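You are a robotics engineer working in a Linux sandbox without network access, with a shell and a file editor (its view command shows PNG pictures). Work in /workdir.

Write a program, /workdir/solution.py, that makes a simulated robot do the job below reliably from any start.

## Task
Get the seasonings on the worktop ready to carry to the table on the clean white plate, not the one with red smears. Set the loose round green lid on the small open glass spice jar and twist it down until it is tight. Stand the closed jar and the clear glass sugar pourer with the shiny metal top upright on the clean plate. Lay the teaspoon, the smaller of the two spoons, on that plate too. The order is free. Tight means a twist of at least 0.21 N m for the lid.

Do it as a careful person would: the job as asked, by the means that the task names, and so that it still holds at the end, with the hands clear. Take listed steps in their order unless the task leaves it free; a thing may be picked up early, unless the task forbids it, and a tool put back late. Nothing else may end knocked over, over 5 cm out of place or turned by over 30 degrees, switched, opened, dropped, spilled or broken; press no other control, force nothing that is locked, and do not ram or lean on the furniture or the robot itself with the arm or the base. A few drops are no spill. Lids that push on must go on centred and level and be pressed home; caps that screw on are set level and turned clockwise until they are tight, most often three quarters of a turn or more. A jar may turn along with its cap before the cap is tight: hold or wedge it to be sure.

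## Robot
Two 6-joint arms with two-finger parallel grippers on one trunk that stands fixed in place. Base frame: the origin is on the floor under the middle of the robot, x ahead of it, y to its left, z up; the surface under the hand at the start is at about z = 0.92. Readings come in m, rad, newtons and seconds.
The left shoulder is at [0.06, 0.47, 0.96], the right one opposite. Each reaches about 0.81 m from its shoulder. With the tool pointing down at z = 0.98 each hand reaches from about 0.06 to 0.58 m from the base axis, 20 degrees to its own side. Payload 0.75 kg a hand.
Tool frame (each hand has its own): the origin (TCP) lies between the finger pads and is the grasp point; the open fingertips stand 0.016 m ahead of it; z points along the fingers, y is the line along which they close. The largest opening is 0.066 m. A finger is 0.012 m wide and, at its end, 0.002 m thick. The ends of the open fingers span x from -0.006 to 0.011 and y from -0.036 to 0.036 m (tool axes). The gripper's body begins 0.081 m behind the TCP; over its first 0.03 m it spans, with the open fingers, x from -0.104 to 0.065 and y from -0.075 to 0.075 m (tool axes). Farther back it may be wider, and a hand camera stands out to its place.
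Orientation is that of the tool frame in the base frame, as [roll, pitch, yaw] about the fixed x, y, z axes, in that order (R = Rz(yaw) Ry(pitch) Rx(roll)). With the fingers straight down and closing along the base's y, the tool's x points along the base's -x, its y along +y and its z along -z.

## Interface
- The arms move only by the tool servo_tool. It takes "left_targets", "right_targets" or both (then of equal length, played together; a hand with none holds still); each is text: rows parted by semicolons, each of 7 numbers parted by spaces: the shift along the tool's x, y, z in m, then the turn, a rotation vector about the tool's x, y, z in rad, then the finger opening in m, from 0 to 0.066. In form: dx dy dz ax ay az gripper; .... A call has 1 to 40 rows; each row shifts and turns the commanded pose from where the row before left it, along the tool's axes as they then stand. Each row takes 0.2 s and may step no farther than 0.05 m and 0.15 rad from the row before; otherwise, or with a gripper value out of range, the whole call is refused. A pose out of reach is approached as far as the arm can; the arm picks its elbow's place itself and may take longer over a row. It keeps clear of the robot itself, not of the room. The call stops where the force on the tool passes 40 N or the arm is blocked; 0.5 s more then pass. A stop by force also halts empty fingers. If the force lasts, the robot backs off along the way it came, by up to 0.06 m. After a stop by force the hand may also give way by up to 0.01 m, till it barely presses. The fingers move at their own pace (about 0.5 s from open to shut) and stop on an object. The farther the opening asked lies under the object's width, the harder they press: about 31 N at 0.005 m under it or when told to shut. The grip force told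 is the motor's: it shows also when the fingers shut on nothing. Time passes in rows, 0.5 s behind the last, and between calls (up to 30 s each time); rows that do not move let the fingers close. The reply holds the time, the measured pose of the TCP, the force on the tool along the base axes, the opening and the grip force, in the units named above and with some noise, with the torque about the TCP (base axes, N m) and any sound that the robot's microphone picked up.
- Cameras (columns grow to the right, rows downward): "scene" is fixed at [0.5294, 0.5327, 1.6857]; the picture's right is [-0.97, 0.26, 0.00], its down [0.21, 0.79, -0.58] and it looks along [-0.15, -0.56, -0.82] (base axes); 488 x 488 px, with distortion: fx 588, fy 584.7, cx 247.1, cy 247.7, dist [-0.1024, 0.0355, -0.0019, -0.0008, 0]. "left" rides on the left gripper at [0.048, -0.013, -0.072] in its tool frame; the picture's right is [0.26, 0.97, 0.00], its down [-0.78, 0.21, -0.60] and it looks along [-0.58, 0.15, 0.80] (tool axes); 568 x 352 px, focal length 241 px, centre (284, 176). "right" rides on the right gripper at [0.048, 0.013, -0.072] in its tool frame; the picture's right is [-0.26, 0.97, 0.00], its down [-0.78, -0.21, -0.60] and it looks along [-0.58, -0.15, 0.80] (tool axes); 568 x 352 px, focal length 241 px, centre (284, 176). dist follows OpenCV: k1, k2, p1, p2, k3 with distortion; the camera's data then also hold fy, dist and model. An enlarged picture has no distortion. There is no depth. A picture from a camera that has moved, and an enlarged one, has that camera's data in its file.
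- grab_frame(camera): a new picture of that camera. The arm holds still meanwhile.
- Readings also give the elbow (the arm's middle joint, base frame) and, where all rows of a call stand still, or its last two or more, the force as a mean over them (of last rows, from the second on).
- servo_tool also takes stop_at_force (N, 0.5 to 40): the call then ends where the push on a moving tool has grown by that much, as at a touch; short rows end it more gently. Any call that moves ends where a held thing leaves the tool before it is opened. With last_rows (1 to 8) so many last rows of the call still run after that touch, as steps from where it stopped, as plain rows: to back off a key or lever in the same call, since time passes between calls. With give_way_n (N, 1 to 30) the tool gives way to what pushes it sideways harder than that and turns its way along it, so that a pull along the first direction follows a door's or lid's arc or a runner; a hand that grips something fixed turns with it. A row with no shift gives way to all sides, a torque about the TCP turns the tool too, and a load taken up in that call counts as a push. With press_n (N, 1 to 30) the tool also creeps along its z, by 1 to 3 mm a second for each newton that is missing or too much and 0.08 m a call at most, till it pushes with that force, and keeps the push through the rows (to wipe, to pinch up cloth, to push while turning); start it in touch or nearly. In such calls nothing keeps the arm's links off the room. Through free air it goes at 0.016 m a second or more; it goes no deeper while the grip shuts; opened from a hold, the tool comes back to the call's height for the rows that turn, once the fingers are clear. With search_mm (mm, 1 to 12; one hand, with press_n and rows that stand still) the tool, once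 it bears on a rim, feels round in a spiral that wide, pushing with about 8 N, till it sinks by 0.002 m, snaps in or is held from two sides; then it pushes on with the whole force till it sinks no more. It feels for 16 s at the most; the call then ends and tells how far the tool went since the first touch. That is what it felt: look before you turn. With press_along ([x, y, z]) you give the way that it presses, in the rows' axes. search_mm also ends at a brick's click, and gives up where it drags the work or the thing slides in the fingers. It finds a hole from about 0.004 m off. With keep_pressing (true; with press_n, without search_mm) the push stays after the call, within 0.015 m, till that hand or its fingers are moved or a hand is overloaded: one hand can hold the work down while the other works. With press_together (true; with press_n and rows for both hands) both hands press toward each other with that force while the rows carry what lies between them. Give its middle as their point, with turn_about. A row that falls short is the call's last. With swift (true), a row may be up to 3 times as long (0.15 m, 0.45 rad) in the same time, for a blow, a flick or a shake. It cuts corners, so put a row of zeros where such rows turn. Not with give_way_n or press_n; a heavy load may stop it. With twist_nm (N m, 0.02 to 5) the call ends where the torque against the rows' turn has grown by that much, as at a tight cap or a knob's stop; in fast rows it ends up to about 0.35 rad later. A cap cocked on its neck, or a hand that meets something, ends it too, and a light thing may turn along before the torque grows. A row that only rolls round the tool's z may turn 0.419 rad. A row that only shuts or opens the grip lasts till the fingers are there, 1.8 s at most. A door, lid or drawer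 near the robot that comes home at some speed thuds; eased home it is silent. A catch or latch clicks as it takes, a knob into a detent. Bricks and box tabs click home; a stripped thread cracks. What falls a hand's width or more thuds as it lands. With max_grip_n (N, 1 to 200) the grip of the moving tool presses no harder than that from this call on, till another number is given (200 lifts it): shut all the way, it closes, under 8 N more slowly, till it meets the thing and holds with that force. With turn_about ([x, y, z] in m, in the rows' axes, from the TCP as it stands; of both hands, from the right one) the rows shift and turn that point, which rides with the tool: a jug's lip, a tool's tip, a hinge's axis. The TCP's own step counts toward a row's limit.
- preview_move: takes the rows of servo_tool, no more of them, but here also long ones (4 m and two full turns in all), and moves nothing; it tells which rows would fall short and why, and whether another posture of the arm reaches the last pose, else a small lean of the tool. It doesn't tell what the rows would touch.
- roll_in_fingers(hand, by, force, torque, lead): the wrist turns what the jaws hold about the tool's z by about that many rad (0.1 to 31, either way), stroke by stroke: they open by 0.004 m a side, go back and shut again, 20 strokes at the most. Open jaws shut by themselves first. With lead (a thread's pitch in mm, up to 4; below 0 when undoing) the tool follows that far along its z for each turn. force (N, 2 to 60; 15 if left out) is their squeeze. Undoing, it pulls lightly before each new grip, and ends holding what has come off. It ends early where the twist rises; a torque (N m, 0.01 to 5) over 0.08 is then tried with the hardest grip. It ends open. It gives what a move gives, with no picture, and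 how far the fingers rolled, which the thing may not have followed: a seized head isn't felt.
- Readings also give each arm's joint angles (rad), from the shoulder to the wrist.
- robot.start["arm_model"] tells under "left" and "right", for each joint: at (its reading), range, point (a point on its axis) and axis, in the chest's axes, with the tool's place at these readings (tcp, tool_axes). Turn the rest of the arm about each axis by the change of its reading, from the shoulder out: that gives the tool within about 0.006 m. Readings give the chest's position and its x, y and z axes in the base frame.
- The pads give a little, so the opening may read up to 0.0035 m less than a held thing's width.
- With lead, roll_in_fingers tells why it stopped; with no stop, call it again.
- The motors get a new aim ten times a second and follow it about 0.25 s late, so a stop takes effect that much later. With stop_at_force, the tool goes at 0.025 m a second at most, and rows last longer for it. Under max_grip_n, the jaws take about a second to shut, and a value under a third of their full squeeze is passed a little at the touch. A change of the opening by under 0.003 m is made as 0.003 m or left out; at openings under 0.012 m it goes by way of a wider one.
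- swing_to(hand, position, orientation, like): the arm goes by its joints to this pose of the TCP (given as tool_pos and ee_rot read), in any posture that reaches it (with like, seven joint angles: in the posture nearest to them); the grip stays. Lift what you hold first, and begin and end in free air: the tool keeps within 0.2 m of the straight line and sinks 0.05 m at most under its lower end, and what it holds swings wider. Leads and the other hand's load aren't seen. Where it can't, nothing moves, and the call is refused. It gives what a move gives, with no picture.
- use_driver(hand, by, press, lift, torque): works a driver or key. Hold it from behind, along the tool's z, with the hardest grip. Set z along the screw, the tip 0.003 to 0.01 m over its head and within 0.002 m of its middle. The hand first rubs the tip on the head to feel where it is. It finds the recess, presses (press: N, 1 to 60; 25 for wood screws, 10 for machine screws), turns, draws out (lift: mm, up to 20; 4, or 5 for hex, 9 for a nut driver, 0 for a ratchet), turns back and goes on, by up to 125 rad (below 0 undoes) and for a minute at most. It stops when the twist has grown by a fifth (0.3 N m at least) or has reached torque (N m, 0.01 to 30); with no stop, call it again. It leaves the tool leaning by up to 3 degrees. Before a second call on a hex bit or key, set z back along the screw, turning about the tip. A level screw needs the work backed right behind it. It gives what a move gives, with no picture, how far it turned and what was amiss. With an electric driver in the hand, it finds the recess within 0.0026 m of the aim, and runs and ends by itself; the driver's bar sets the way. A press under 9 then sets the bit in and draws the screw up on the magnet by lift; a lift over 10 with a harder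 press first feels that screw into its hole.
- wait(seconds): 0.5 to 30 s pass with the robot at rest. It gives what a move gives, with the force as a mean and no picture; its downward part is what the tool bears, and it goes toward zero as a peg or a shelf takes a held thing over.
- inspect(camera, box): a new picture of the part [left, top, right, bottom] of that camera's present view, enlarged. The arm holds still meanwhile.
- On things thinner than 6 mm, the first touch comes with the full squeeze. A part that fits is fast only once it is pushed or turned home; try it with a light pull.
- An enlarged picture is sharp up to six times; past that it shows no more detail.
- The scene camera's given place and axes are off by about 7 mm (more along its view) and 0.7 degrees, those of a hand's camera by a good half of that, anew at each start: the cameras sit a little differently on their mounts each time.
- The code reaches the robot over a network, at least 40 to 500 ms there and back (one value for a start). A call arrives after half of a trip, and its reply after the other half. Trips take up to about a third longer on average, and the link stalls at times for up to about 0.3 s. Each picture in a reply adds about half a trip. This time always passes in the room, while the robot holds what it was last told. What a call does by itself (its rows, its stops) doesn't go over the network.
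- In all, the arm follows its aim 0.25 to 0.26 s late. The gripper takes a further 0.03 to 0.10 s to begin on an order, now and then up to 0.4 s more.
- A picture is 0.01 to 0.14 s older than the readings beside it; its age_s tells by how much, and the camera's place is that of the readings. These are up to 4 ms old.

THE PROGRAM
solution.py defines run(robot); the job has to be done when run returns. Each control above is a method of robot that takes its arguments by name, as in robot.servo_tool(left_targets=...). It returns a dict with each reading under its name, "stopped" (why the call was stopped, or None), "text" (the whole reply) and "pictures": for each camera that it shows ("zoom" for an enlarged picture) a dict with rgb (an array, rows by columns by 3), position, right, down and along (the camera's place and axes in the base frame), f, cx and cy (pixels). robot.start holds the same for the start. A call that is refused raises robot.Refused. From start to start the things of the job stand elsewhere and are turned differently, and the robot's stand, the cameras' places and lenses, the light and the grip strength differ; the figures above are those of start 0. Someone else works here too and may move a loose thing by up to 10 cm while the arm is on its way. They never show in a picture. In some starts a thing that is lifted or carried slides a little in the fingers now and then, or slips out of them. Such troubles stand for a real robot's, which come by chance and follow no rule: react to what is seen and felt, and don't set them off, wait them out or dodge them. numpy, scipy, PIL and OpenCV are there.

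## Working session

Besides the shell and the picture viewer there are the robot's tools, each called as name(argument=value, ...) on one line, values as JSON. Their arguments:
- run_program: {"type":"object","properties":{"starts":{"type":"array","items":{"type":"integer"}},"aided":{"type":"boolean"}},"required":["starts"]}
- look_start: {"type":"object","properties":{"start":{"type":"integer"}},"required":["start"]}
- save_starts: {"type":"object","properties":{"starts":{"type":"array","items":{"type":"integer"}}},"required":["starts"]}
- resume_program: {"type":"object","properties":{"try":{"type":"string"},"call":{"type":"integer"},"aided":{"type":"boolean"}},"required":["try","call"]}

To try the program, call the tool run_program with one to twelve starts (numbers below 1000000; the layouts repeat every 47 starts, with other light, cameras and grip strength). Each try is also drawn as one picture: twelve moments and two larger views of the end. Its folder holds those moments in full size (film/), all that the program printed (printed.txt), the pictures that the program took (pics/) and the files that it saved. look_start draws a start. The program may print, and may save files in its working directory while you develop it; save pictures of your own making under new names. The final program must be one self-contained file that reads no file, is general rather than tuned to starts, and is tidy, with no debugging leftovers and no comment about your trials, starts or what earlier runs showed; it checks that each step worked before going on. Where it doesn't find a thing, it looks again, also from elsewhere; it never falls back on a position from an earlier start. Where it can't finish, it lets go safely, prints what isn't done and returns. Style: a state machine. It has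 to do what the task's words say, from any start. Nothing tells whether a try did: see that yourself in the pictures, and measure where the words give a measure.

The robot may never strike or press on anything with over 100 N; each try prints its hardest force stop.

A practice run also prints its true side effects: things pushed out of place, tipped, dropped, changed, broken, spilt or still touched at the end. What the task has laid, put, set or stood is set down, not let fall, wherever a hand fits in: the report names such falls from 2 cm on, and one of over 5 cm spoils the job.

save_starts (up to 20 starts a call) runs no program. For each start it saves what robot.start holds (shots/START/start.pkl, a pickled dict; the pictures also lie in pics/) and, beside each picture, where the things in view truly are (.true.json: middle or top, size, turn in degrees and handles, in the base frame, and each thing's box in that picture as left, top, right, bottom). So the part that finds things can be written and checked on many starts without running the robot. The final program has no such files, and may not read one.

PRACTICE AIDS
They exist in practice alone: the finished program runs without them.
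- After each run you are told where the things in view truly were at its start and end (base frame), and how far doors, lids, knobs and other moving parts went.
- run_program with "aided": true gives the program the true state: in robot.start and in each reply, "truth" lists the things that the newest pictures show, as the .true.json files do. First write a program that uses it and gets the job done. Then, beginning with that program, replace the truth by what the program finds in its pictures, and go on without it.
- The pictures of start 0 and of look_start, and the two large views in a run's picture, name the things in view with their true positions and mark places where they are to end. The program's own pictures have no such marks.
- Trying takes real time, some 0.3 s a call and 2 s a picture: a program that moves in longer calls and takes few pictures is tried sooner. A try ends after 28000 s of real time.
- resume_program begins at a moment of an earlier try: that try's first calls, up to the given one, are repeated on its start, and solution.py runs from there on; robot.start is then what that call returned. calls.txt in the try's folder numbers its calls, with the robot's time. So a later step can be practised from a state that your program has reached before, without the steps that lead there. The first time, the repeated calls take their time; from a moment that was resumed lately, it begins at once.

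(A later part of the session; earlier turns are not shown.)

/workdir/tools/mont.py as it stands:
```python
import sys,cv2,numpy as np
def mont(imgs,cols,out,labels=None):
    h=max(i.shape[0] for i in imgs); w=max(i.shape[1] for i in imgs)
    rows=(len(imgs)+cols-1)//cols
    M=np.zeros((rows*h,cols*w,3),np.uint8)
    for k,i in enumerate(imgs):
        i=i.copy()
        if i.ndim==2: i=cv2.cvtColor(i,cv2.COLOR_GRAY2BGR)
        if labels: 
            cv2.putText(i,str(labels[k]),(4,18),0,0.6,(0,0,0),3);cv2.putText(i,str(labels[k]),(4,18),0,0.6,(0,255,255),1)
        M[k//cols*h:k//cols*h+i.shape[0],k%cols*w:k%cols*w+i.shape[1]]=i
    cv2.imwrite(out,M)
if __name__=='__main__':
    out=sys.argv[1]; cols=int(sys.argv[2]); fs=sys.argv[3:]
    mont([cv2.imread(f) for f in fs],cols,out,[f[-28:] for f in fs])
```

```bash
cd /workdir; ls; cat exp/common.py exp/kin2.py exp/e4.py
```

```text
exp
pics
runs
shots
solution.py
start0
tools
view
import numpy as np, pickle, cv2, time
from scipy.spatial.transform import Rotation as Rot
LOG=[]
SH={'left':np.array([0.06,0.47,0.96]),'right':np.array([0.06,-0.47,0.96])}
def pose(r,h):
    return np.array(r[h+'_tool_pos']), Rot.from_euler('xyz',r[h+'_ee_rot']).as_matrix()
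def rows_to(p0,R0,p1,R1,g,step=0.03,ast=0.12):
    rv=Rot.from_matrix(R0.T@R1).as_rotvec()
    n=int(max(1,np.ceil(np.linalg.norm(p1-p0)/step),np.ceil(np.linalg.norm(rv)/ast)))
    out=[];R=R0
    for i in range(n):
        d=R.T@(p1-p0)/n
        out.append(' '.join('%.6f'%v for v in [*d,*(rv/n),g]))
        R=R@Rot.from_rotvec(rv/n).as_matrix()
    return '; '.join(out)
def ori(az,pitch,roll=0):
    R=np.diag([-1.,1,-1])
    return (Rot.from_euler('z',az,degrees=True)*Rot.from_euler('y',-pitch,degrees=True)*Rot.from_matrix(R)*Rot.from_euler('z',roll,degrees=True)).as_matrix()
def azim(h,p):
    return np.degrees(np.arctan2(p[1]-SH[h][1],p[0]-SH[h][0]))
def project(c,P):
    d=np.array(P)-c['position']; x=d@c['right']/(d@c['along']); y=d@c['down']/(d@c['along'])
    return c['cx']+c['f']*x,c['cy']+c['f']*y
class X:
    def __init__(s,robot):
        s.robot=robot; s.last=robot.start; s.cmd={h:pose(robot.start,h) for h in SH}; s.g={h:min(0.066,robot.start[h+'_gripper_width']) for h in SH}
        LOG.append(('start',robot.start,None))
    def go(s,h,p,R,g=None,step=0.03,ast=0.12,hold=0,quiet=False,**kw):
        if g is None: g=s.g[h]
        s.g[h]=g
        p=np.array(p,float)
        rows=rows_to(*s.cmd[h],p,R,g,step,ast)+hold*('; 0 0 0 0 0 0 %.4f'%g)
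        r=s.robot.servo_tool(**{h+'_targets':rows},**kw)
        s.cmd[h]=(p,R); s.last=r
        LOG.append(('go',r,(h,p,R)))
        pm,Rm=pose(r,h)
        if not quiet: print('t %.1f go'%r['clock'],h,np.round(p,4),'err mm',np.round((pm-p)*1e3,1),'deg',np.round(Rot.from_matrix(Rm@R.T).as_rotvec(degrees=True),2),'F',r[h+'_contact_force'],'T',r[h+'_torque'],'w',r[h+'_gripper_width'],r[h+'_gripper_force'],r['stopped'])
        return r
    def pic(s,cam,box=None):
        r=s.robot.grab_frame(camera=cam) if box is None else s.robot.inspect(camera=cam,box=[int(b) for b in box])
        LOG.append(('pic',r,(cam,box,s.last)))
        return list(r['pictures'].values())[0]
    def save(s): pickle.dump(LOG,open('log.pkl','wb'))
SGN={'left':np.array([-1,1,1,-1,1,-1.]),'right':np.ones(6)}
def Rz(a): c,s=np.cos(a),np.sin(a); return np.array([[c,-s,0],[s,c,0],[0,0,1.]])
def Ry(a): c,s=np.cos(a),np.sin(a); return np.array([[c,0,s],[0,1,0],[-s,0,c]])
L1,L2,L3,A1=0.30594,0.3,0.1997,0.1974
def fk(h,q):
    W=Rz(q[0]); F=W@Ry(q[1]+q[2]); R=F@Rz(q[3])@Ry(q[4])@Rz(q[5])
    return SH[h]+L1*(W@Ry(q[1]+A1))[:,2]+L2*F[:,2]+L3*R[:,2],R
def ik(h,p,R,near=None):
    w=p-L3*R[:,2]-SH[h]; D=np.linalg.norm(w)
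    c=(D*D-L1*L1-L2*L2)/(2*L1*L2)
    if abs(c)>1: return None
    e=np.arccos(c); q0=np.arctan2(w[1],w[0]); u=np.arctan2(np.hypot(w[0],w[1]),w[2])-np.arctan2(L2*np.sin(e),L1+L2*c)
    q1=u-A1; q2=e+A1; M=(Rz(q0)@Ry(q1+q2)).T@R
    s=1 if M[0,2]>=0 else -1
    return np.array([q0,q1,q2,np.arctan2(s*M[1,2],s*M[0,2]),s*np.arccos(np.clip(M[2,2],-1,1)),np.arctan2(s*M[2,1],-s*M[2,0])])
def okq(q): return q is not None and q[2]>0.35 and q[4]<2.14 and abs(q[5])<2.95
def jgo(x,h,p,R,g=None,hold=2):
    p=np.array(p,float); q1=ik(h,p,R)
    if not okq(q1): print('skip',h,p,q1); return None
    if g is None: g=x.g[h]
    x.g[h]=g
    q0=ik(h,*x.cmd[h]); n=int(max(1,np.ceil(max(abs(q1-q0).max()/0.09,np.linalg.norm(p-x.cmd[h][0])/0.03,np.linalg.norm(Rot.from_matrix(R@x.cmd[h][1].T).as_rotvec())/0.11))))
    rows=[]; a,A=x.cmd[h]
    for k in range(1,n+1):
        b,B=fk(h,q0+(q1-q0)*k/n)
        rows.append(' '.join('%.6f'%v for v in [*(A.T@(b-a)),*Rot.from_matrix(A.T@B).as_rotvec(),g])); a,A=b,B
    rows+=['0 0 0 0 0 0 %.4f'%g]*hold
    for k in range(0,len(rows),40): r=x.robot.servo_tool(**{h+'_targets':'; '.join(rows[k:k+40])})
    x.cmd[h]=(p,R); x.last=r; LOG.append(('go',r,(h,p,R)))
    qm=ik(h,*pose(r,h))
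    ex=[l for l in r['text'].split('\n') if not any(l.startswith(k) for k in ['left','right','clock','chest'])or 'reach' in l]
    print('t %.1f'%r['clock'],h,np.round(p,3),'dir',np.round(q1-q0,2),'lag',np.round((q1-qm)*1e3),ex)
    return r
def run(robot):
    np.set_printoptions(suppress=True,linewidth=200)
    x=X(robot)
    for h,sg in (('left',1),('right',-1)):
        P=np.array([0.22,0.45*sg,1.17]); r=jgo(x,h,P,ori(0,10))
    for h,sg in (('right',-1),('left',1)):
        L=[((0.30,0.36,1.22),0,0,0),((0.30,0.20,1.2),0,5,0),((0.33,0.04,1.2),None,20,-45),((0.36,-0.04,1.2),None,35,-20),((0.40,0.1,1.2),None,25,30),((0.42,0.3,1.2),None,15,60),
           ((0.38,0.25,1.13),None,0,120),((0.38,0.25,1.13),None,0,60),((0.38,0.25,1.13),None,0,0),((0.38,0.25,1.13),None,0,-60),((0.38,0.25,1.13),None,0,-120),((0.36,0.12,1.11),None,0,0),
           ((0.40,0.1,1.12),None,30,0),((0.45,0.0,1.12),None,45,0),((0.48,-0.05,1.12),None,55,0),((0.33,0.2,1.1),None,55,0),((0.33,0.2,1.1),None,40,0),((0.33,0.25,1.0),None,45,0),((0.33,0.25,1.03),None,0,0),((0.33,0.25,1.0),None,0,40),((0.30,0.3,1.1),None,-10,0)]
        for p,az,pt,ro in L:
            p=np.array(p)*[1,sg,1]
            if az is None: az=azim(h,p)
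            if jgo(x,h,p,ori(az,pt,ro*sg)): x.pic(h)
        jgo(x,h,[0.22,0.45*sg,1.17],ori(0,10))
    x.save()
```

```bash
cd /workdir; cat tools/geo.py tools/align.py tools/ba.py tools/fit.py tools/stats_.py
```

```text
import numpy as np, cv2, pickle
from scipy.spatial.transform import Rotation as Rot
class Cam:
    def __init__(s,p):
        s.rgb=p['rgb']; s.C=np.array(p['position'],float)
        R=np.array([p['right'],p['down'],p['along']],float).T
        u,_,vt=np.linalg.svd(R); s.R=u@vt
        s.K=np.array([[p['f'],0,p['cx']],[0,p.get('fy',p['f']),p['cy']],[0,0,1.]])
        s.dist=np.array(p['dist'],float) if 'dist' in p else None
    def project(s,P):
        q=(np.asarray(P)-s.C)@s.R
        x=q[...,0]/q[...,2]; y=q[...,1]/q[...,2]
        if s.dist is not None:
            k1,k2,p1,p2,k3=s.dist; r2=x*x+y*y; k=1+k1*r2+k2*r2**2+k3*r2**3
            x,y=x*k+2*p1*x*y+p2*(r2+2*x*x), y*k+p1*(r2+2*y*y)+2*p2*x*y
        return np.stack([s.K[0,0]*x+s.K[0,2],s.K[1,1]*y+s.K[1,2]],-1),q[...,2]
def grid(x0,x1,y0,y1,res,z=0.92):
    X,Y=np.meshgrid(np.arange(x0,x1,res),np.arange(y0,y1,res),indexing='ij')
    return np.stack([X,Y,np.full_like(X,z)],-1)
def ortho(c,G,img=None):
    uv,d=c.project(G); uv=uv.astype(np.float32); img=c.rgb if img is None else img
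    h,w=img.shape[:2]
    ok=(d>0)&(uv[...,0]>=0)&(uv[...,0]<=w-1)&(uv[...,1]>=0)&(uv[...,1]<=h-1)
    o=cv2.remap(img,uv[...,0],uv[...,1],cv2.INTER_LINEAR); o[~ok]=0
    return o,ok
def bgr(i): return np.ascontiguousarray(i[...,::-1])
from geo import *
import copy
def woodmask(rgb,ref=None,region=None):
    f=cv2.GaussianBlur(rgb.astype(np.float32),(0,0),1.0)+4
    a=np.log(f[...,0]/f[...,1]); b=np.log(f[...,2]/f[...,1])
    cand=(a>0.02)&(a<0.45)&(b<-0.12)&(b>-0.8)&(f[...,1]>45)
    if cand.sum()<200: return cand
    a0,b0=np.median(a[cand]),np.median(b[cand])
    return cand&(abs(a-a0)<0.13)&(abs(b-b0)<0.22)
def band(o,ok,s1,s2):
    g=np.log(o[...,1].astype(np.float32)+o[...,2]+10); m=ok.astype(np.float32)
    B=lambda x,s: cv2.GaussianBlur(x,(0,0),s)
    d=B(g*m,s1)/(B(m,s1)+1e-4)-B(g*m,s2)/(B(m,s2)+1e-4)
    n=np.sqrt(B(d*d*m,s2*2)/(B(m,s2*2)+1e-4)+1e-5)
    return d/n*m
def rect(c,G,er=3):
    o,ok=ortho(c,G); m,_=ortho(c,G,c.wood)
    m=cv2.erode(((m>127)&ok).astype(np.uint8),np.ones((2*er+1,2*er+1),np.uint8))>0
    return o,m
SC=[(2.0,8),(1.0,4)]
class Map:
    def __init__(s,cams,res=0.001,ext=(0.2,0.7,-0.55,0.55)):
        s.G=grid(*ext,res); s.res=res; s.ext=ext
        s.L=[np.zeros(s.G.shape[:2],np.float32) for _ in SC]; W=np.zeros(s.G.shape[:2],np.float32)
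        for c in cams:
            c.wood=woodmask(c.rgb).astype(np.uint8)*255
            o,m=rect(c,s.G); w=np.minimum(cv2.distanceTransform(m.astype(np.uint8),cv2.DIST_L2,3),15)
            for L,sc in zip(s.L,SC): L+=band(o,m,*sc)*w
            W+=w
        s.m=W>0; s.L=[L/(W+1e-6) for L in s.L]
def moved(c,d):
    c=copy.copy(c); c.C=c.C+d[:3]; c.R=Rot.from_rotvec(d[3:]).as_matrix()@c.R; return c
def matches(c,M,lev,rad,P=24,stride=24):
    o,m=rect(c,M.G); I=band(o,m,*SC[lev]); T=M.L[lev]
    out=[]
    H,W=m.shape
    for i in range(P+rad[0],H-P-rad[0],stride):
        for j in range(P+rad[1],W-P-rad[1],stride):
            if not m[i,j] or m[i-P:i+P,j-P:j+P].mean()<0.6 or M.m[i-P:i+P,j-P:j+P].mean()<0.6: continue
            r=cv2.matchTemplate(T[i-P-rad[0]:i+P+rad[0],j-P-rad[1]:j+P+rad[1]],I[i-P:i+P,j-P:j+P],cv2.TM_CCOEFF_NORMED)
            _,v,_,(b,a)=cv2.minMaxLoc(r)
            if v<0.5 or a in(0,r.shape[0]-1): continue
            da=0.5*(r[a-1,b]-r[a+1,b])/(r[a-1,b]-2*r[a,b]+r[a+1,b]-1e-9)
            if 2<=b<r.shape[1]-2:
                cy=-(r[a,b-2]-2*r[a,b]+r[a,b+2])/4; db=0.25*(r[a,b+2]-r[a,b-2])/(cy+1e-9)
            else: cy=0; db=0
            cx=-(r[a-1,b]-2*r[a,b]+r[a+1,b])
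            p=M.G[i,j]; q=p+np.array([a+da-rad[0],b+np.clip(db,-1,1)-rad[1],0])*M.res
            out.append((*p,*q,v,cx,cy))
    return np.array(out).reshape(-1,9)
def solve(c,c0,mt,s0):
    from scipy.optimize import least_squares
    rays=(mt[:,:3]-c.C)@c.R
    wy=np.sqrt(np.clip(mt[:,8]/mt[:,7],0,1))
    def res(d):
        k=moved(c,d); v=rays@k.R.T; p=k.C+v*((0.92-k.C[2])/v[:,2])[:,None]
        e=(p-mt[:,3:6])/s0
        return np.r_[e[:,0],e[:,1]*wy,(k.C-c0.C)/0.03,Rot.from_matrix(k.R@c0.R.T).as_rotvec()/0.1]
    r=least_squares(res,np.zeros(6),loss='cauchy',x_scale=0.01)
    n=len(mt)
    cov=np.linalg.inv(r.jac.T@r.jac)
    return moved(c,r.x),(abs(r.fun[:n])<2).mean(),np.sqrt(np.diag(cov))
def align(c0,M):
    c0.wood=woodmask(c0.rgb).astype(np.uint8)*255; c=c0
    for lev,rad,s in [(0,(25,25),0.003),(0,(10,20),0.001),(1,(4,12),0.0004),(1,(3,8),0.0003)]:
        mt=matches(c,M,lev,rad)
        if len(mt)<6: return None
        c,inl,sd=solve(c,c0,mt,s)
    return c,len(mt),inl,sd
import sys; sys.path.insert(0,'/workdir/tools')
exec(open('/workdir/exp/common.py').read()); exec(open('/workdir/exp/kin2.py').read())
from align import *
np.set_printoptions(suppress=True,linewidth=220,precision=2)
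G=grid(0.2,0.8,-0.65,0.65,0.001)
def load(f):
    L=pickle.load(open(f,'rb')); st=L[0][1]; mount={}
    for h in SH:
        c=Cam(st['pictures'][h]); p,R=pose(st,h); mount[h]=((c.C-p)@R,R.T@c.R)
    V=[]
    for t,r,e in L:
        if t!='pic' or e[0]=='scene': continue
        c=Cam(list(r['pictures'].values())[0]); c.h=e[0]; m=mount[c.h]; R=c.R@m[1].T; c.tp=c.C-R@m[0]; c.tR=R; c.q=ik(c.h,c.tp,R); c.C0=c.C; c.R0=c.R; c.m=m
        c.wood=woodmask(c.rgb).astype(np.uint8)*255; V.append(c)
    return st,V
def layer(c,lev):
    o,m=rect(c,G); d=np.linalg.norm(G-c.C,axis=-1); m&=((c.C[2]-0.92)/d>0.33)&(d<0.6)
    return band(o,m,*SC[lev]),m
def pm(A,B,rad,P=24,stride=32):
    (I,m),(T,n)=A,B; out=[]; H,W=m.shape
    both=cv2.blur((m&n).astype(np.float32),(2*P,2*P))
    for i in range(P+rad[0],H-P-rad[0],stride):
        for j in range(P+rad[1],W-P-rad[1],stride):
            if both[i,j]<0.6: continue
            r=cv2.matchTemplate(T[i-P-rad[0]:i+P+rad[0],j-P-rad[1]:j+P+rad[1]],I[i-P:i+P,j-P:j+P],cv2.TM_CCOEFF_NORMED)
            _,v,_,(b,a)=cv2.minMaxLoc(r)
            if v<0.55 or a in(0,r.shape[0]-1): continue
            da=0.5*(r[a-1,b]-r[a+1,b])/(r[a-1,b]-2*r[a,b]+r[a+1,b]-1e-9)
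            if 2<=b<r.shape[1]-2:
                cy=-(r[a,b-2]-2*r[a,b]+r[a,b+2])/4; db=0.25*(r[a,b+2]-r[a,b-2])/(cy+1e-9)
            else: cy=0; db=0
            cx=-(r[a-1,b]-2*r[a,b]+r[a+1,b])
            p=G[i,j]; q=p+np.array([a+da-rad[0],b+np.clip(db,-1,1)-rad[1],0])*0.001
            out.append((*p,*q,v,cx,cy))
    return np.array(out).reshape(-1,9)
def hit(c,rays):
    v=rays@c.R.T; s=((0.92-c.C[2])/v[:,2])[:,None]; p=c.C+v*s
    # jacobian wrt twist about the camera centre
    d=v*s; Pj=np.eye(3)[None,:2]-(v[:,:2]/v[:,2:])[:,:,None]*np.array([0,0,1.])
    Sk=np.zeros((len(d),3,3)); Sk[:,0,1]=d[:,2];Sk[:,0,2]=-d[:,1];Sk[:,1,0]=-d[:,2];Sk[:,1,2]=d[:,0];Sk[:,2,0]=d[:,1];Sk[:,2,1]=-d[:,0]
    return p[:,:2],np.concatenate([Pj,Pj@Sk],2)
def free_ba(V,MT,s0):
    n=len(V)
    for it in range(6):
        H=np.zeros((6*n,6*n)); g=np.zeros(6*n); ins=[]
        for (i,j),(ri,rj,wy) in MT.items():
            a,Ja=hit(V[i],ri); b,Jb=hit(V[j],rj); w=np.c_[np.ones(len(wy)),wy]/s0; e=(a-b)*w
            w=w/np.sqrt(1+e*e); ins.append(abs(e[:,0])); Jm=(np.concatenate([Ja,-Jb],2)*w[...,None]).reshape(-1,12); e=((a-b)*w).ravel()
            ix=np.r_[6*i:6*i+6,6*j:6*j+6]; H[np.ix_(ix,ix)]+=Jm.T@Jm; g[ix]-=Jm.T@e
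        for i,c in enumerate(V):
            w=1/np.r_[[0.01]*3,[0.05]*3]**2; e=np.r_[c.C-c.C0,Rot.from_matrix(c.R@c.R0.T).as_rotvec()]
            H[6*i:6*i+6,6*i:6*i+6]+=np.diag(w); g[6*i:6*i+6]-=w*e
        # keep the scale: mean height fixed
        u=np.zeros(6*n); u[2::6]=1/n; H+=np.outer(u,u)*1e12; g-=u*1e12*np.mean([c.C[2]-c.C0[2] for c in V])
        d=np.linalg.solve(H,g).reshape(n,6)
        for c,k in zip(V,d): c.C=c.C+k[:3]; c.R=Rot.from_rotvec(k[3:]).as_matrix()@c.R
    ins=np.concatenate(ins); return len(ins),np.median(ins)*s0*1e3,(ins<3).mean()
def run(V):
    for lev,rad,s in [(0,(20,20),0.003),(0,(10,16),0.001),(1,(4,10),0.0004),(1,(3,8),0.0003)]:
        Ls=[layer(c,lev) for c in V]; MT={}
        for i in range(len(V)):
            for j in range(i):
                mt=pm(Ls[i],Ls[j],rad)
                if len(mt)>3: MT[i,j]=((mt[:,:3]-V[i].C)@V[i].R,(mt[:,3:6]-V[j].C)@V[j].R,np.sqrt(np.clip(mt[:,8]/mt[:,7],0,1)))
        print(free_ba(V,MT,s))
    return MT
if __name__=='__main__':
    out={}
    for s in (0,7,23,28):
        st,V=load(f'/workdir/runs/006_start{s}/log.pkl')
        for h in SH:
            W=[c for c in V if c.h==h]; print(s,h); MT=run(W)
            for c in W: c.rgb=None; c.wood=None
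            out[s,h]=([c.__dict__ for c in W],MT)
    pickle.dump(out,open('/tmp/ba.pkl','wb'))
import sys; sys.path.insert(0,'/workdir/tools')
exec(open('/workdir/exp/common.py').read()); exec(open('/workdir/exp/kin2.py').read())
from scipy.optimize import least_squares
np.set_printoptions(suppress=True,linewidth=220,precision=1)
D=pickle.load(open('/tmp/ba.pkl','rb'))
def frames(h,q):
    W=Rz(q[0]); F=W@Ry(q[1]+q[2]); Gm=F@Rz(q[3]); R=Gm@Ry(q[4])@Rz(q[5])
    e=SH[h]+L1*(W@Ry(q[1]+A1))[:,2]; w=e+L2*F[:,2]
    return [SH[h],SH[h],e,w,w,w],[W[:,2],W[:,1],W[:,1],F[:,2],Gm[:,1],R[:,2]],w+L3*R[:,2],R
def tau(h,q):
    P,A,p,R=frames(h,q)
    ms=[(0.8,P[1]+(P[2]-P[1])*0.67,1),(0.75,P[2]+(P[3]-P[2])*0.6,2),(0.85,P[3]+R@[-0.012,0,0.085],5)]
    return np.array([sum(m*np.cross(c-P[j],[0,0,-9.8])@A[j] for m,c,k in ms if k>=j) for j in range(6)])
def model(h,c,x,opt):
    t=c['tau']; dq=x[:6]+x[19:25]*t*('sag' in opt)+x[25:31]*np.tanh(t/0.03)*('play' in opt)*[0,0,0,1,1,1]+x[31:37]*(c['q']-c['q0'])*('gain' in opt)
    p,R=fk(h,c['q']+dq); C=p+R@(c['m'][0]+x[6:9]); Rc=R@Rot.from_rotvec(x[9:12]).as_matrix()@c['m'][1]
    B=Rot.from_rotvec(x[15:18]*[('base' in opt),('base' in opt),1]).as_matrix(); C=SH[h]+B@(C-SH[h])+x[12:15]
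    o=np.array([0.4,0,0.92]); return o+(C-o)*(1+x[18]),B@Rc
SD=np.r_[[0.05]*6,[0.004]*3,[0.007]*3,0.03,0.03,0.01,0.03,0.03,0.05,0.05,[0.01,0.01,0.01,0.05,0.05,0.1],[0.02]*6,[0.02]*6]
if __name__=='__main__':
  for opt in sys.argv[1:]:
    print(opt)
    for (s,h),(V,MT) in D.items():
        q0=np.mean([c['q'] for c in V],0)
        for c in V: c['tau']=tau(h,c['q']); c['q0']=q0
        def res(x):
            r=[]
            for c in V:
                C,R=model(h,c,x,opt); r.append(np.r_[(C-c['C'])/0.0005,Rot.from_matrix(R@c['R'].T).as_rotvec()/0.002])
            return np.r_[np.ravel(r),x/SD]
        r=least_squares(res,np.zeros(37),x_scale=0.01,loss='soft_l1'); e=r.fun[:-37].reshape(-1,6)*np.r_[[0.5]*3,[0.002*57.3]*3]; x=r.x*1e3
        print(s,h[0],'rms',np.round(np.sqrt((e**2).mean(0)),2).tolist(),'off',x[:6].round(),'he',x[6:12].round(1),'base',x[14:17].round(),'sc',x[18].round(),'sag',x[20:25],*(('play',x[28:31]) if 'play' in opt else ()),*(('gain',x[31:37].round()) if 'gain' in opt else ()))
import json,glob,pickle,numpy as np
def truth(s):
    T={}
    for c in ['scene','left','right']:
        for t in json.load(open(f'shots/{s}/pics/000_{c}.true.json'))['things']:
            T.setdefault(t['name'],t)
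    return T
if __name__=='__main__':
    names=set()
    for s in range(40):
        T=truth(s); names|=set(T)
        d=pickle.load(open(f'shots/{s}/start.pkl','rb'))
        def f(n):
            if n not in T: return ' '*20
            t=T[n]; return '%.3f %6.3f %4d  '%(t['centre'][0],t['centre'][1],t['yaw'])
        print('%2d'%s,'|'.join(f(n) for n in ['side plate','spice jar','lid','sugar pourer','teaspoon','ground coffee tin','mug']),T['side plate']['foot_top_z'],np.round(d['pictures']['scene']['position'],2),round(d['pictures']['scene']['f']),d['pictures']['scene']['rgb'].shape[:2])
    print(names)
    for n in names:
        print(n,{tuple(truth(s)[n]['size']) for s in range(40) if n in truth(s)}, sum(n in truth(s) for s in range(40)))
```

View /workdir/start0/pics/000_scene.png

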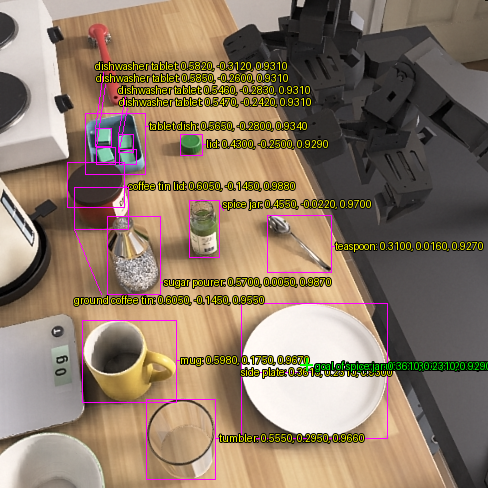

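```bash
cd /workdir; ls runs runs/003_start0/pics runs/006_start0/pics | head -80; python3 tools/stats_.py 2>/dev/null | head -60
```

```text
runs:
003_start0
004_start0
004_start14
004_start15
005_start14
006_start0
006_start23
006_start28
006_start7

runs/003_start0/pics:
000_left.json
000_left.png
000_right.json
000_right.png
000_scene.json
000_scene.png
001_zoom.json
001_zoom.png
002_zoom.json
002_zoom.png
003_zoom.json
003_zoom.png
004_zoom.json
004_zoom.png
005_zoom.json
005_zoom.png
009_right.json
009_right.png
011_right.json
011_right.png
013_right.json
013_right.png
018_left.json
018_left.png
021_left.json
021_left.png
022_zoom.json
022_zoom.png
023_scene.json
023_scene.png

runs/006_start0/pics:
000_left.json
000_left.png
000_right.json
000_right.png
000_scene.json
000_scene.png
005_right.json
005_right.png
008_right.json
008_right.png
010_right.json
010_right.png
013_right.json
013_right.png
016_right.json
016_right.png
018_right.json
018_right.png
021_right.json
021_right.png
023_right.json
023_right.png
026_right.json
026_right.png
029_right.json
029_right.png
031_right.json
031_right.png
034_right.json
034_right.png
036_right.json
036_right.png
039_right.json
039_right.png
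041_right.json
041_right.png
 0 0.361  0.231   -5  |0.455 -0.022   91  |0.430 -0.250  -90  |0.570  0.005   37  |0.310  0.016  -63  |0.605 -0.145  -90  |0.598  0.175  155   [0.92, 0.94] [0.53 0.53 1.69] 588 (488, 488)
 1 0.369  0.210 -153  |0.491 -0.134 -125  |0.430 -0.250  -90  |0.602  0.049  172  |0.423 -0.038    7  |0.605 -0.145  -90  |0.598  0.175  155   [0.92, 0.94] [0.3  0.61 1.67] 484 (488, 488)
 2 0.394  0.251 -174  |0.473 -0.087 -174  |0.430 -0.150  -90  |0.422  0.070  -93  |0.348 -0.104  -61  |0.605 -0.045  -90  |0.598  0.275  155   [0.92, 0.94] [ 0.69 -0.46  1.47] 505 (488, 488)
 3 0.456  0.172  -12  |0.563 -0.106   32  |0.530 -0.250  -90  |0.660  0.057   -9  |0.434 -0.101   -5  |                    |                     [0.92, 0.94] [0.59 0.48 1.71] 463 (488, 488)
 4 0.352  0.153   95  |0.517 -0.233 -145  |0.430 -0.350  -90  |0.439 -0.088   64  |0.390 -0.197   -8  |0.605 -0.245  -90  |0.565  0.385  -55   [0.92, 0.94] [0.41 0.86 2.02] 588 (488, 488)
 5 0.383  0.101 -178  |0.415 -0.094  -87  |0.430 -0.300  -90  |0.567 -0.031 -106  |0.350 -0.125  -97  |0.605 -0.195  -90  |0.598  0.125  155   [0.92, 0.94] [-0.12 -0.01  1.51] 256 (488, 488)
 6 0.378  0.191 -176  |0.496 -0.133 -101  |0.430 -0.250  -90  |0.541  0.030 -100  |0.396 -0.045   29  |0.605 -0.145  -90  |0.598  0.175  155   [0.92, 0.94] [-0.11  0.89  1.63] 588 (488, 488)
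 7 0.446  0.161 -179  |0.456 -0.128   23  |0.530 -0.250  -90  |0.573 -0.119    7  |0.489 -0.018 -172  |                    |                     [0.92, 0.94] [0.42 0.92 1.7 ] 588 (488, 488)
 8 0.428  0.214  169  |0.472 -0.119  180  |0.480 -0.200  -90  |0.640  0.084  107  |0.492 -0.030 -168  |0.655 -0.095  -90  |                     [0.92, 0.94] [ 0.62 -0.5   1.59] 515 (488, 488)
 9 0.363  0.243   10  |0.457 -0.106   57  |0.430 -0.200  -90  |0.545  0.032  107  |0.306  0.001  170  |0.605 -0.095  -90  |0.598  0.225  155   [0.92, 0.94] [0.5  0.63 1.6 ] 531 (488, 488)
10 0.341  0.212    7  |0.500 -0.170 -170  |0.430 -0.250  -90  |0.573 -0.041  117  |0.343 -0.026  -37  |0.605 -0.145  -90  |0.598  0.175  155   [0.92, 0.94] [0.32 0.53 1.72] 463 (488, 488)
11 0.409  0.170   14  |0.462 -0.122 -152  |0.480 -0.300  -90  |0.526 -0.017    6  |0.322 -0.072   83  |0.655 -0.195  -90  |0.648  0.125  155   [0.92, 0.94] [0.63 0.58 1.52] 528 (488, 488)
12 0.460  0.150  -90  |0.549 -0.175  -66  |0.480 -0.250  -90  |0.569 -0.034  -31  |0.478 -0.087  -82  |0.655 -0.145  -90  |0.648  0.175  155   [0.92, 0.94] [ 0.28 -0.9   1.69] 588 (488, 488)
13 0.380  0.176 -172  |0.482 -0.275  105  |0.430 -0.350  -90  |0.486 -0.134    2  |0.315 -0.141 -174  |0.605 -0.245  -90  |0.565  0.385  -55   [0.92, 0.94] [0.22 0.64 1.77] 588 (488, 488)
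14 0.410  0.150  -90  |0.471 -0.073   -8  |0.430 -0.250  -90  |0.588  0.019 -167  |0.380 -0.040  -85  |0.605 -0.145  -90  |0.598  0.175  155   [0.92, 0.94] [0.54 0.51 1.61] 463 (488, 488)
15 0.354  0.190  -84  |0.492 -0.049    8  |0.430 -0.250  -90  |0.593  0.014   84  |0.302 -0.032 -147  |0.605 -0.145  -90  |0.598  0.175  155   [0.92, 0.94] [0.52 0.54 1.63] 428 (488, 488)
16 0.356  0.262 -162  |0.508 -0.140   65  |0.430 -0.250  -90  |0.529 -0.042 -168  |0.333 -0.095 -150  |0.605 -0.145  -90  |0.598  0.175  155   [0.92, 0.94] [0.39 0.66 1.64] 493 (488, 488)
17 0.342  0.203 -178  |0.483 -0.149   86  |0.430 -0.250  -90  |0.569 -0.013   46  |0.306 -0.177  135  |0.605 -0.145  -90  |0.598  0.175  155   [0.92, 0.94] [0.52 0.56 1.64] 540 (488, 488)
18 0.330  0.249    4  |0.486 -0.148  -96  |0.430 -0.250  -90  |0.507 -0.063  102  |0.287 -0.083  -65  |0.605 -0.145  -90  |0.598  0.175  155   [0.92, 0.94] [-0.5  -1.05  1.82] 588 (488, 488)
19 0.360  0.193   18  |0.433 -0.080   19  |0.430 -0.250  -90  |0.404  0.009   14  |0.302 -0.119   42  |0.605 -0.145  -90  |0.598  0.175  155   [0.92, 0.94] [0.41 0.91 1.8 ] 588 (488, 488)
20 0.352  0.113  163  |0.487 -0.188  132  |0.430 -0.350  -90  |0.505 -0.080    1  |0.334 -0.193   21  |0.605 -0.245  -90  |0.565  0.385  -55   [0.92, 0.94] [0.7  0.69 1.57] 588 (488, 488)
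21 0.322  0.167   -2  |0.451 -0.088   45  |0.430 -0.250  -90  |0.593 -0.029  -57  |0.314 -0.070  -24  |0.605 -0.145  -90  |0.598  0.175  155   [0.92, 0.94] [0.49 0.46 1.73] 410 (488, 488)
22 0.392  0.240   -3  |0.451 -0.101 -132  |0.430 -0.250  -90  |0.458  0.063   52  |0.295 -0.101 -121  |0.605 -0.145  -90  |0.598  0.175  155   [0.92, 0.94] [0.47 1.09 2.22] 588 (488, 488)
23 0.349  0.197   43  |0.515 -0.154  143  |0.430 -0.250  -90  |0.503 -0.006 -150  |0.330 -0.152 -103  |0.605 -0.145  -90  |0.598  0.175  155   [0.92, 0.94] [ 0.3  -0.63  1.52] 455 (488, 488)
24 0.354  0.189  -99  |0.483 -0.028   52  |0.430 -0.200  -90  |0.627  0.044  101  |0.318 -0.126 -131  |0.605 -0.095  -90  |0.598  0.225  155   [0.92, 0.94] [ 0.52 -1.12  2.14] 588 (488, 488)
25 0.357  0.191  -94  |0.442 -0.225  -83  |0.430 -0.300  -90  |0.442  0.003   13  |0.399 -0.104  -18  |0.605 -0.195  -90  |0.598  0.125  155   [0.92, 0.94] [-0.27 -0.49  1.33] 438 (488, 488)
26 0.348  0.152 -120  |0.503 -0.170  -50  |0.430 -0.250  -90  |0.642 -0.044 -169  |0.349 -0.018    0  |0.605 -0.145  -90  |0.598  0.175  155   [0.92, 0.94] [ 0.24 -0.48  1.71] 434 (488, 488)
27 0.432  0.287    9  |0.513 -0.111  -77  |0.480 -0.200  -90  |0.538  0.024  136  |0.404 -0.019  -59  |0.655 -0.095  -90  |0.648  0.225  155   [0.92, 0.94] [ 0.25 -0.57  1.49] 535 (488, 488)
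28 0.335  0.121  -16  |0.481 -0.213   52  |0.430 -0.350  -90  |0.613 -0.124 -153  |0.406 -0.223  102  |0.605 -0.245  -90  |0.565  0.385  -55   [0.92, 0.94] [0.76 0.72 1.51] 411 (488, 488)
29 0.417  0.202  -96  |0.506 -0.065  -71  |0.480 -0.200  -90  |0.670  0.100  -10  |0.390 -0.016  117  |0.655 -0.095  -90  |0.648  0.225  155   [0.92, 0.94] [ 0.19 -0.46  1.61] 498 (488, 488)
30 0.338  0.200 -110  |0.525 -0.173  -95  |0.430 -0.250  -90  |0.464 -0.015  119  |0.335 -0.159  125  |0.605 -0.145  -90  |0.598  0.175  155   [0.92, 0.94] [-0.19  0.58  1.37] 574 (488, 488)
31 0.407  0.144  178  |0.470 -0.169 -134  |0.480 -0.250  -90  |0.626  0.056  -21  |0.358 -0.049  -64  |0.655 -0.145  -90  |0.648  0.175  155   [0.92, 0.94] [0.52 0.77 1.87] 588 (488, 488)
32 0.416  0.281 -176  |0.470 -0.123  162  |0.480 -0.200  -90  |0.520  0.018   83  |0.381  0.023  149  |0.655 -0.095  -90  |0.648  0.225  155   [0.92, 0.94] [ 0.55 -0.5   1.56] 476 (488, 488)
33 0.361  0.242  179  |0.500 -0.098  161  |0.430 -0.250  -90  |0.593 -0.023  -54  |0.368 -0.042   31  |0.605 -0.145  -90  |0.598  0.175  155   [0.92, 0.94] [0.35 0.57 1.7 ] 459 (488, 488)
34 0.397  0.146   -3  |0.508 -0.074  124  |0.480 -0.200  -90  |0.633  0.010 -147  |0.395 -0.142  -81  |0.655 -0.095  -90  |                     [0.92, 0.94] [ 0.84 -0.48  1.49] 502 (488, 488)
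35 0.375  0.298  167  |0.487 -0.042  -81  |0.430 -0.150  -90  |0.432  0.060 -102  |0.306 -0.053   97  |0.605 -0.045  -90  |0.598  0.275  155   [0.92, 0.94] [-0.29 -0.83  2.14] 588 (488, 488)
36 0.340  0.223  -11  |0.453 -0.120  164  |0.430 -0.250  -90  |0.476 -0.022  -46  |0.289 -0.150  -69  |0.605 -0.145  -90  |0.598  0.175  155   [0.92, 0.94] [ 0.56 -0.77  1.84] 588 (488, 488)
37 0.398  0.292   70  |0.512 -0.117  -10  |0.480 -0.200  -90  |0.622  0.085  153  |0.452 -0.027 -146  |0.655 -0.095  -90  |0.648  0.225  155   [0.92, 0.94] [0.74 0.74 1.49] 481 (488, 488)
38 0.383  0.230  -76  |0.475 -0.131  -58  |0.430 -0.200  -90  |0.503 -0.014   85  |0.304  0.028  -57  |0.605 -0.095  -90  |0.598  0.225  155   [0.92, 0.94] [-0.13 -0.7   1.77] 588 (488, 488)
39 0.361  0.106   -1  |0.498 -0.207  133  |0.430 -0.350  -90  |0.618 -0.065  -16  |0.372 -0.147  -69  |0.605 -0.245  -90  |0.565  0.385  -55   [0.92, 0.94] [ 0.63 -0.66  1.51] 502 (488, 488)
{'coffee tin lid', 'tumbler', 'worn scouring pad', 'spice jar', 'ground coffee tin', 'mug', 'spoon', 'kitchen scale tare button', 'left hot plate heat dial', 'espresso cup', 'dishwasher tablet', 'sugar pourer', 'kettle switch', 'teaspoon', 'side plate', 'lid', 'tablet dish'}
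coffee tin lid {(0.091, 0.089, 0.011)} 38
tumbler {(0.08, 0.078, 0.092)} 33
```

```bash
cd /workdir; python3 tools/mont.py view/a.png 3 runs/003_start0/pics/00[1-5]_zoom.png; python3 tools/mont.py view/b.png 3 runs/006_start7/pics/0{05,08,10,13,16,18,21,31,34,36,39,41}_right.png; ls runs/006_start7/pics | tr '\n' ' '
```

```text
000_left.json 000_left.png 000_right.json 000_right.png 000_scene.json 000_scene.png 005_right.json 005_right.png 008_right.json 008_right.png 011_right.json 011_right.png 013_right.json 013_right.png 016_right.json 016_right.png 018_right.json 018_right.png 021_right.json 021_right.png 023_right.json 023_right.png 026_right.json 026_right.png 029_right.json 029_right.png 031_right.json 031_right.png 034_right.json 034_right.png 036_right.json 036_right.png 039_right.json 039_right.png 041_right.json 041_right.png 044_right.json 044_right.png 046_right.json 046_right.png 049_right.json 049_right.png 051_right.json 051_right.png 055_left.json 055_left.png 058_left.json 058_left.png 060_left.json 060_left.png 063_left.json 063_left.png 066_left.json 066_left.png 068_left.json 068_left.png 071_left.json 071_left.png 073_left.json 073_left.png 076_left.json 076_left.png 079_left.json 079_left.png 081_left.json 081_left.png 083_left.json 083_left.png 086_left.json 086_left.png 088_left.json 088_left.png 091_left.json 091_left.png 093_left.json 093_left.png 095_left.json 095_left.png 098_left.json 098_left.png 100_left.json 100_left.png [ WARN:0@0.019] global loadsave.cpp:275 findDecoder imread_('runs/006_start7/pics/010_right.png'): can't open/read file: check file path/integrity
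Traceback (most recent call last):
  File "/workdir/tools/mont.py", line 15, in <module>
    mont([cv2.imread(f) for f in fs],cols,out,[f[-28:] for f in fs])
    ~~~~^^^^^^^^^^^^^^^^^^^^^^^^^^^^^^^^^^^^^^^^^^^^^^^^^^^^^^^^^^^^
  File "/workdir/tools/mont.py", line 3, in mont
    h=max(i.shape[0] for i in imgs); w=max(i.shape[1] for i in imgs)
  File "/workdir/tools/mont.py", line 3, in <genexpr>
    h=max(i.shape[0] for i in imgs); w=max(i.shape[1] for i in imgs)
          ^^^^^^^
AttributeError: 'NoneType' object has no attribute 'shape'
```

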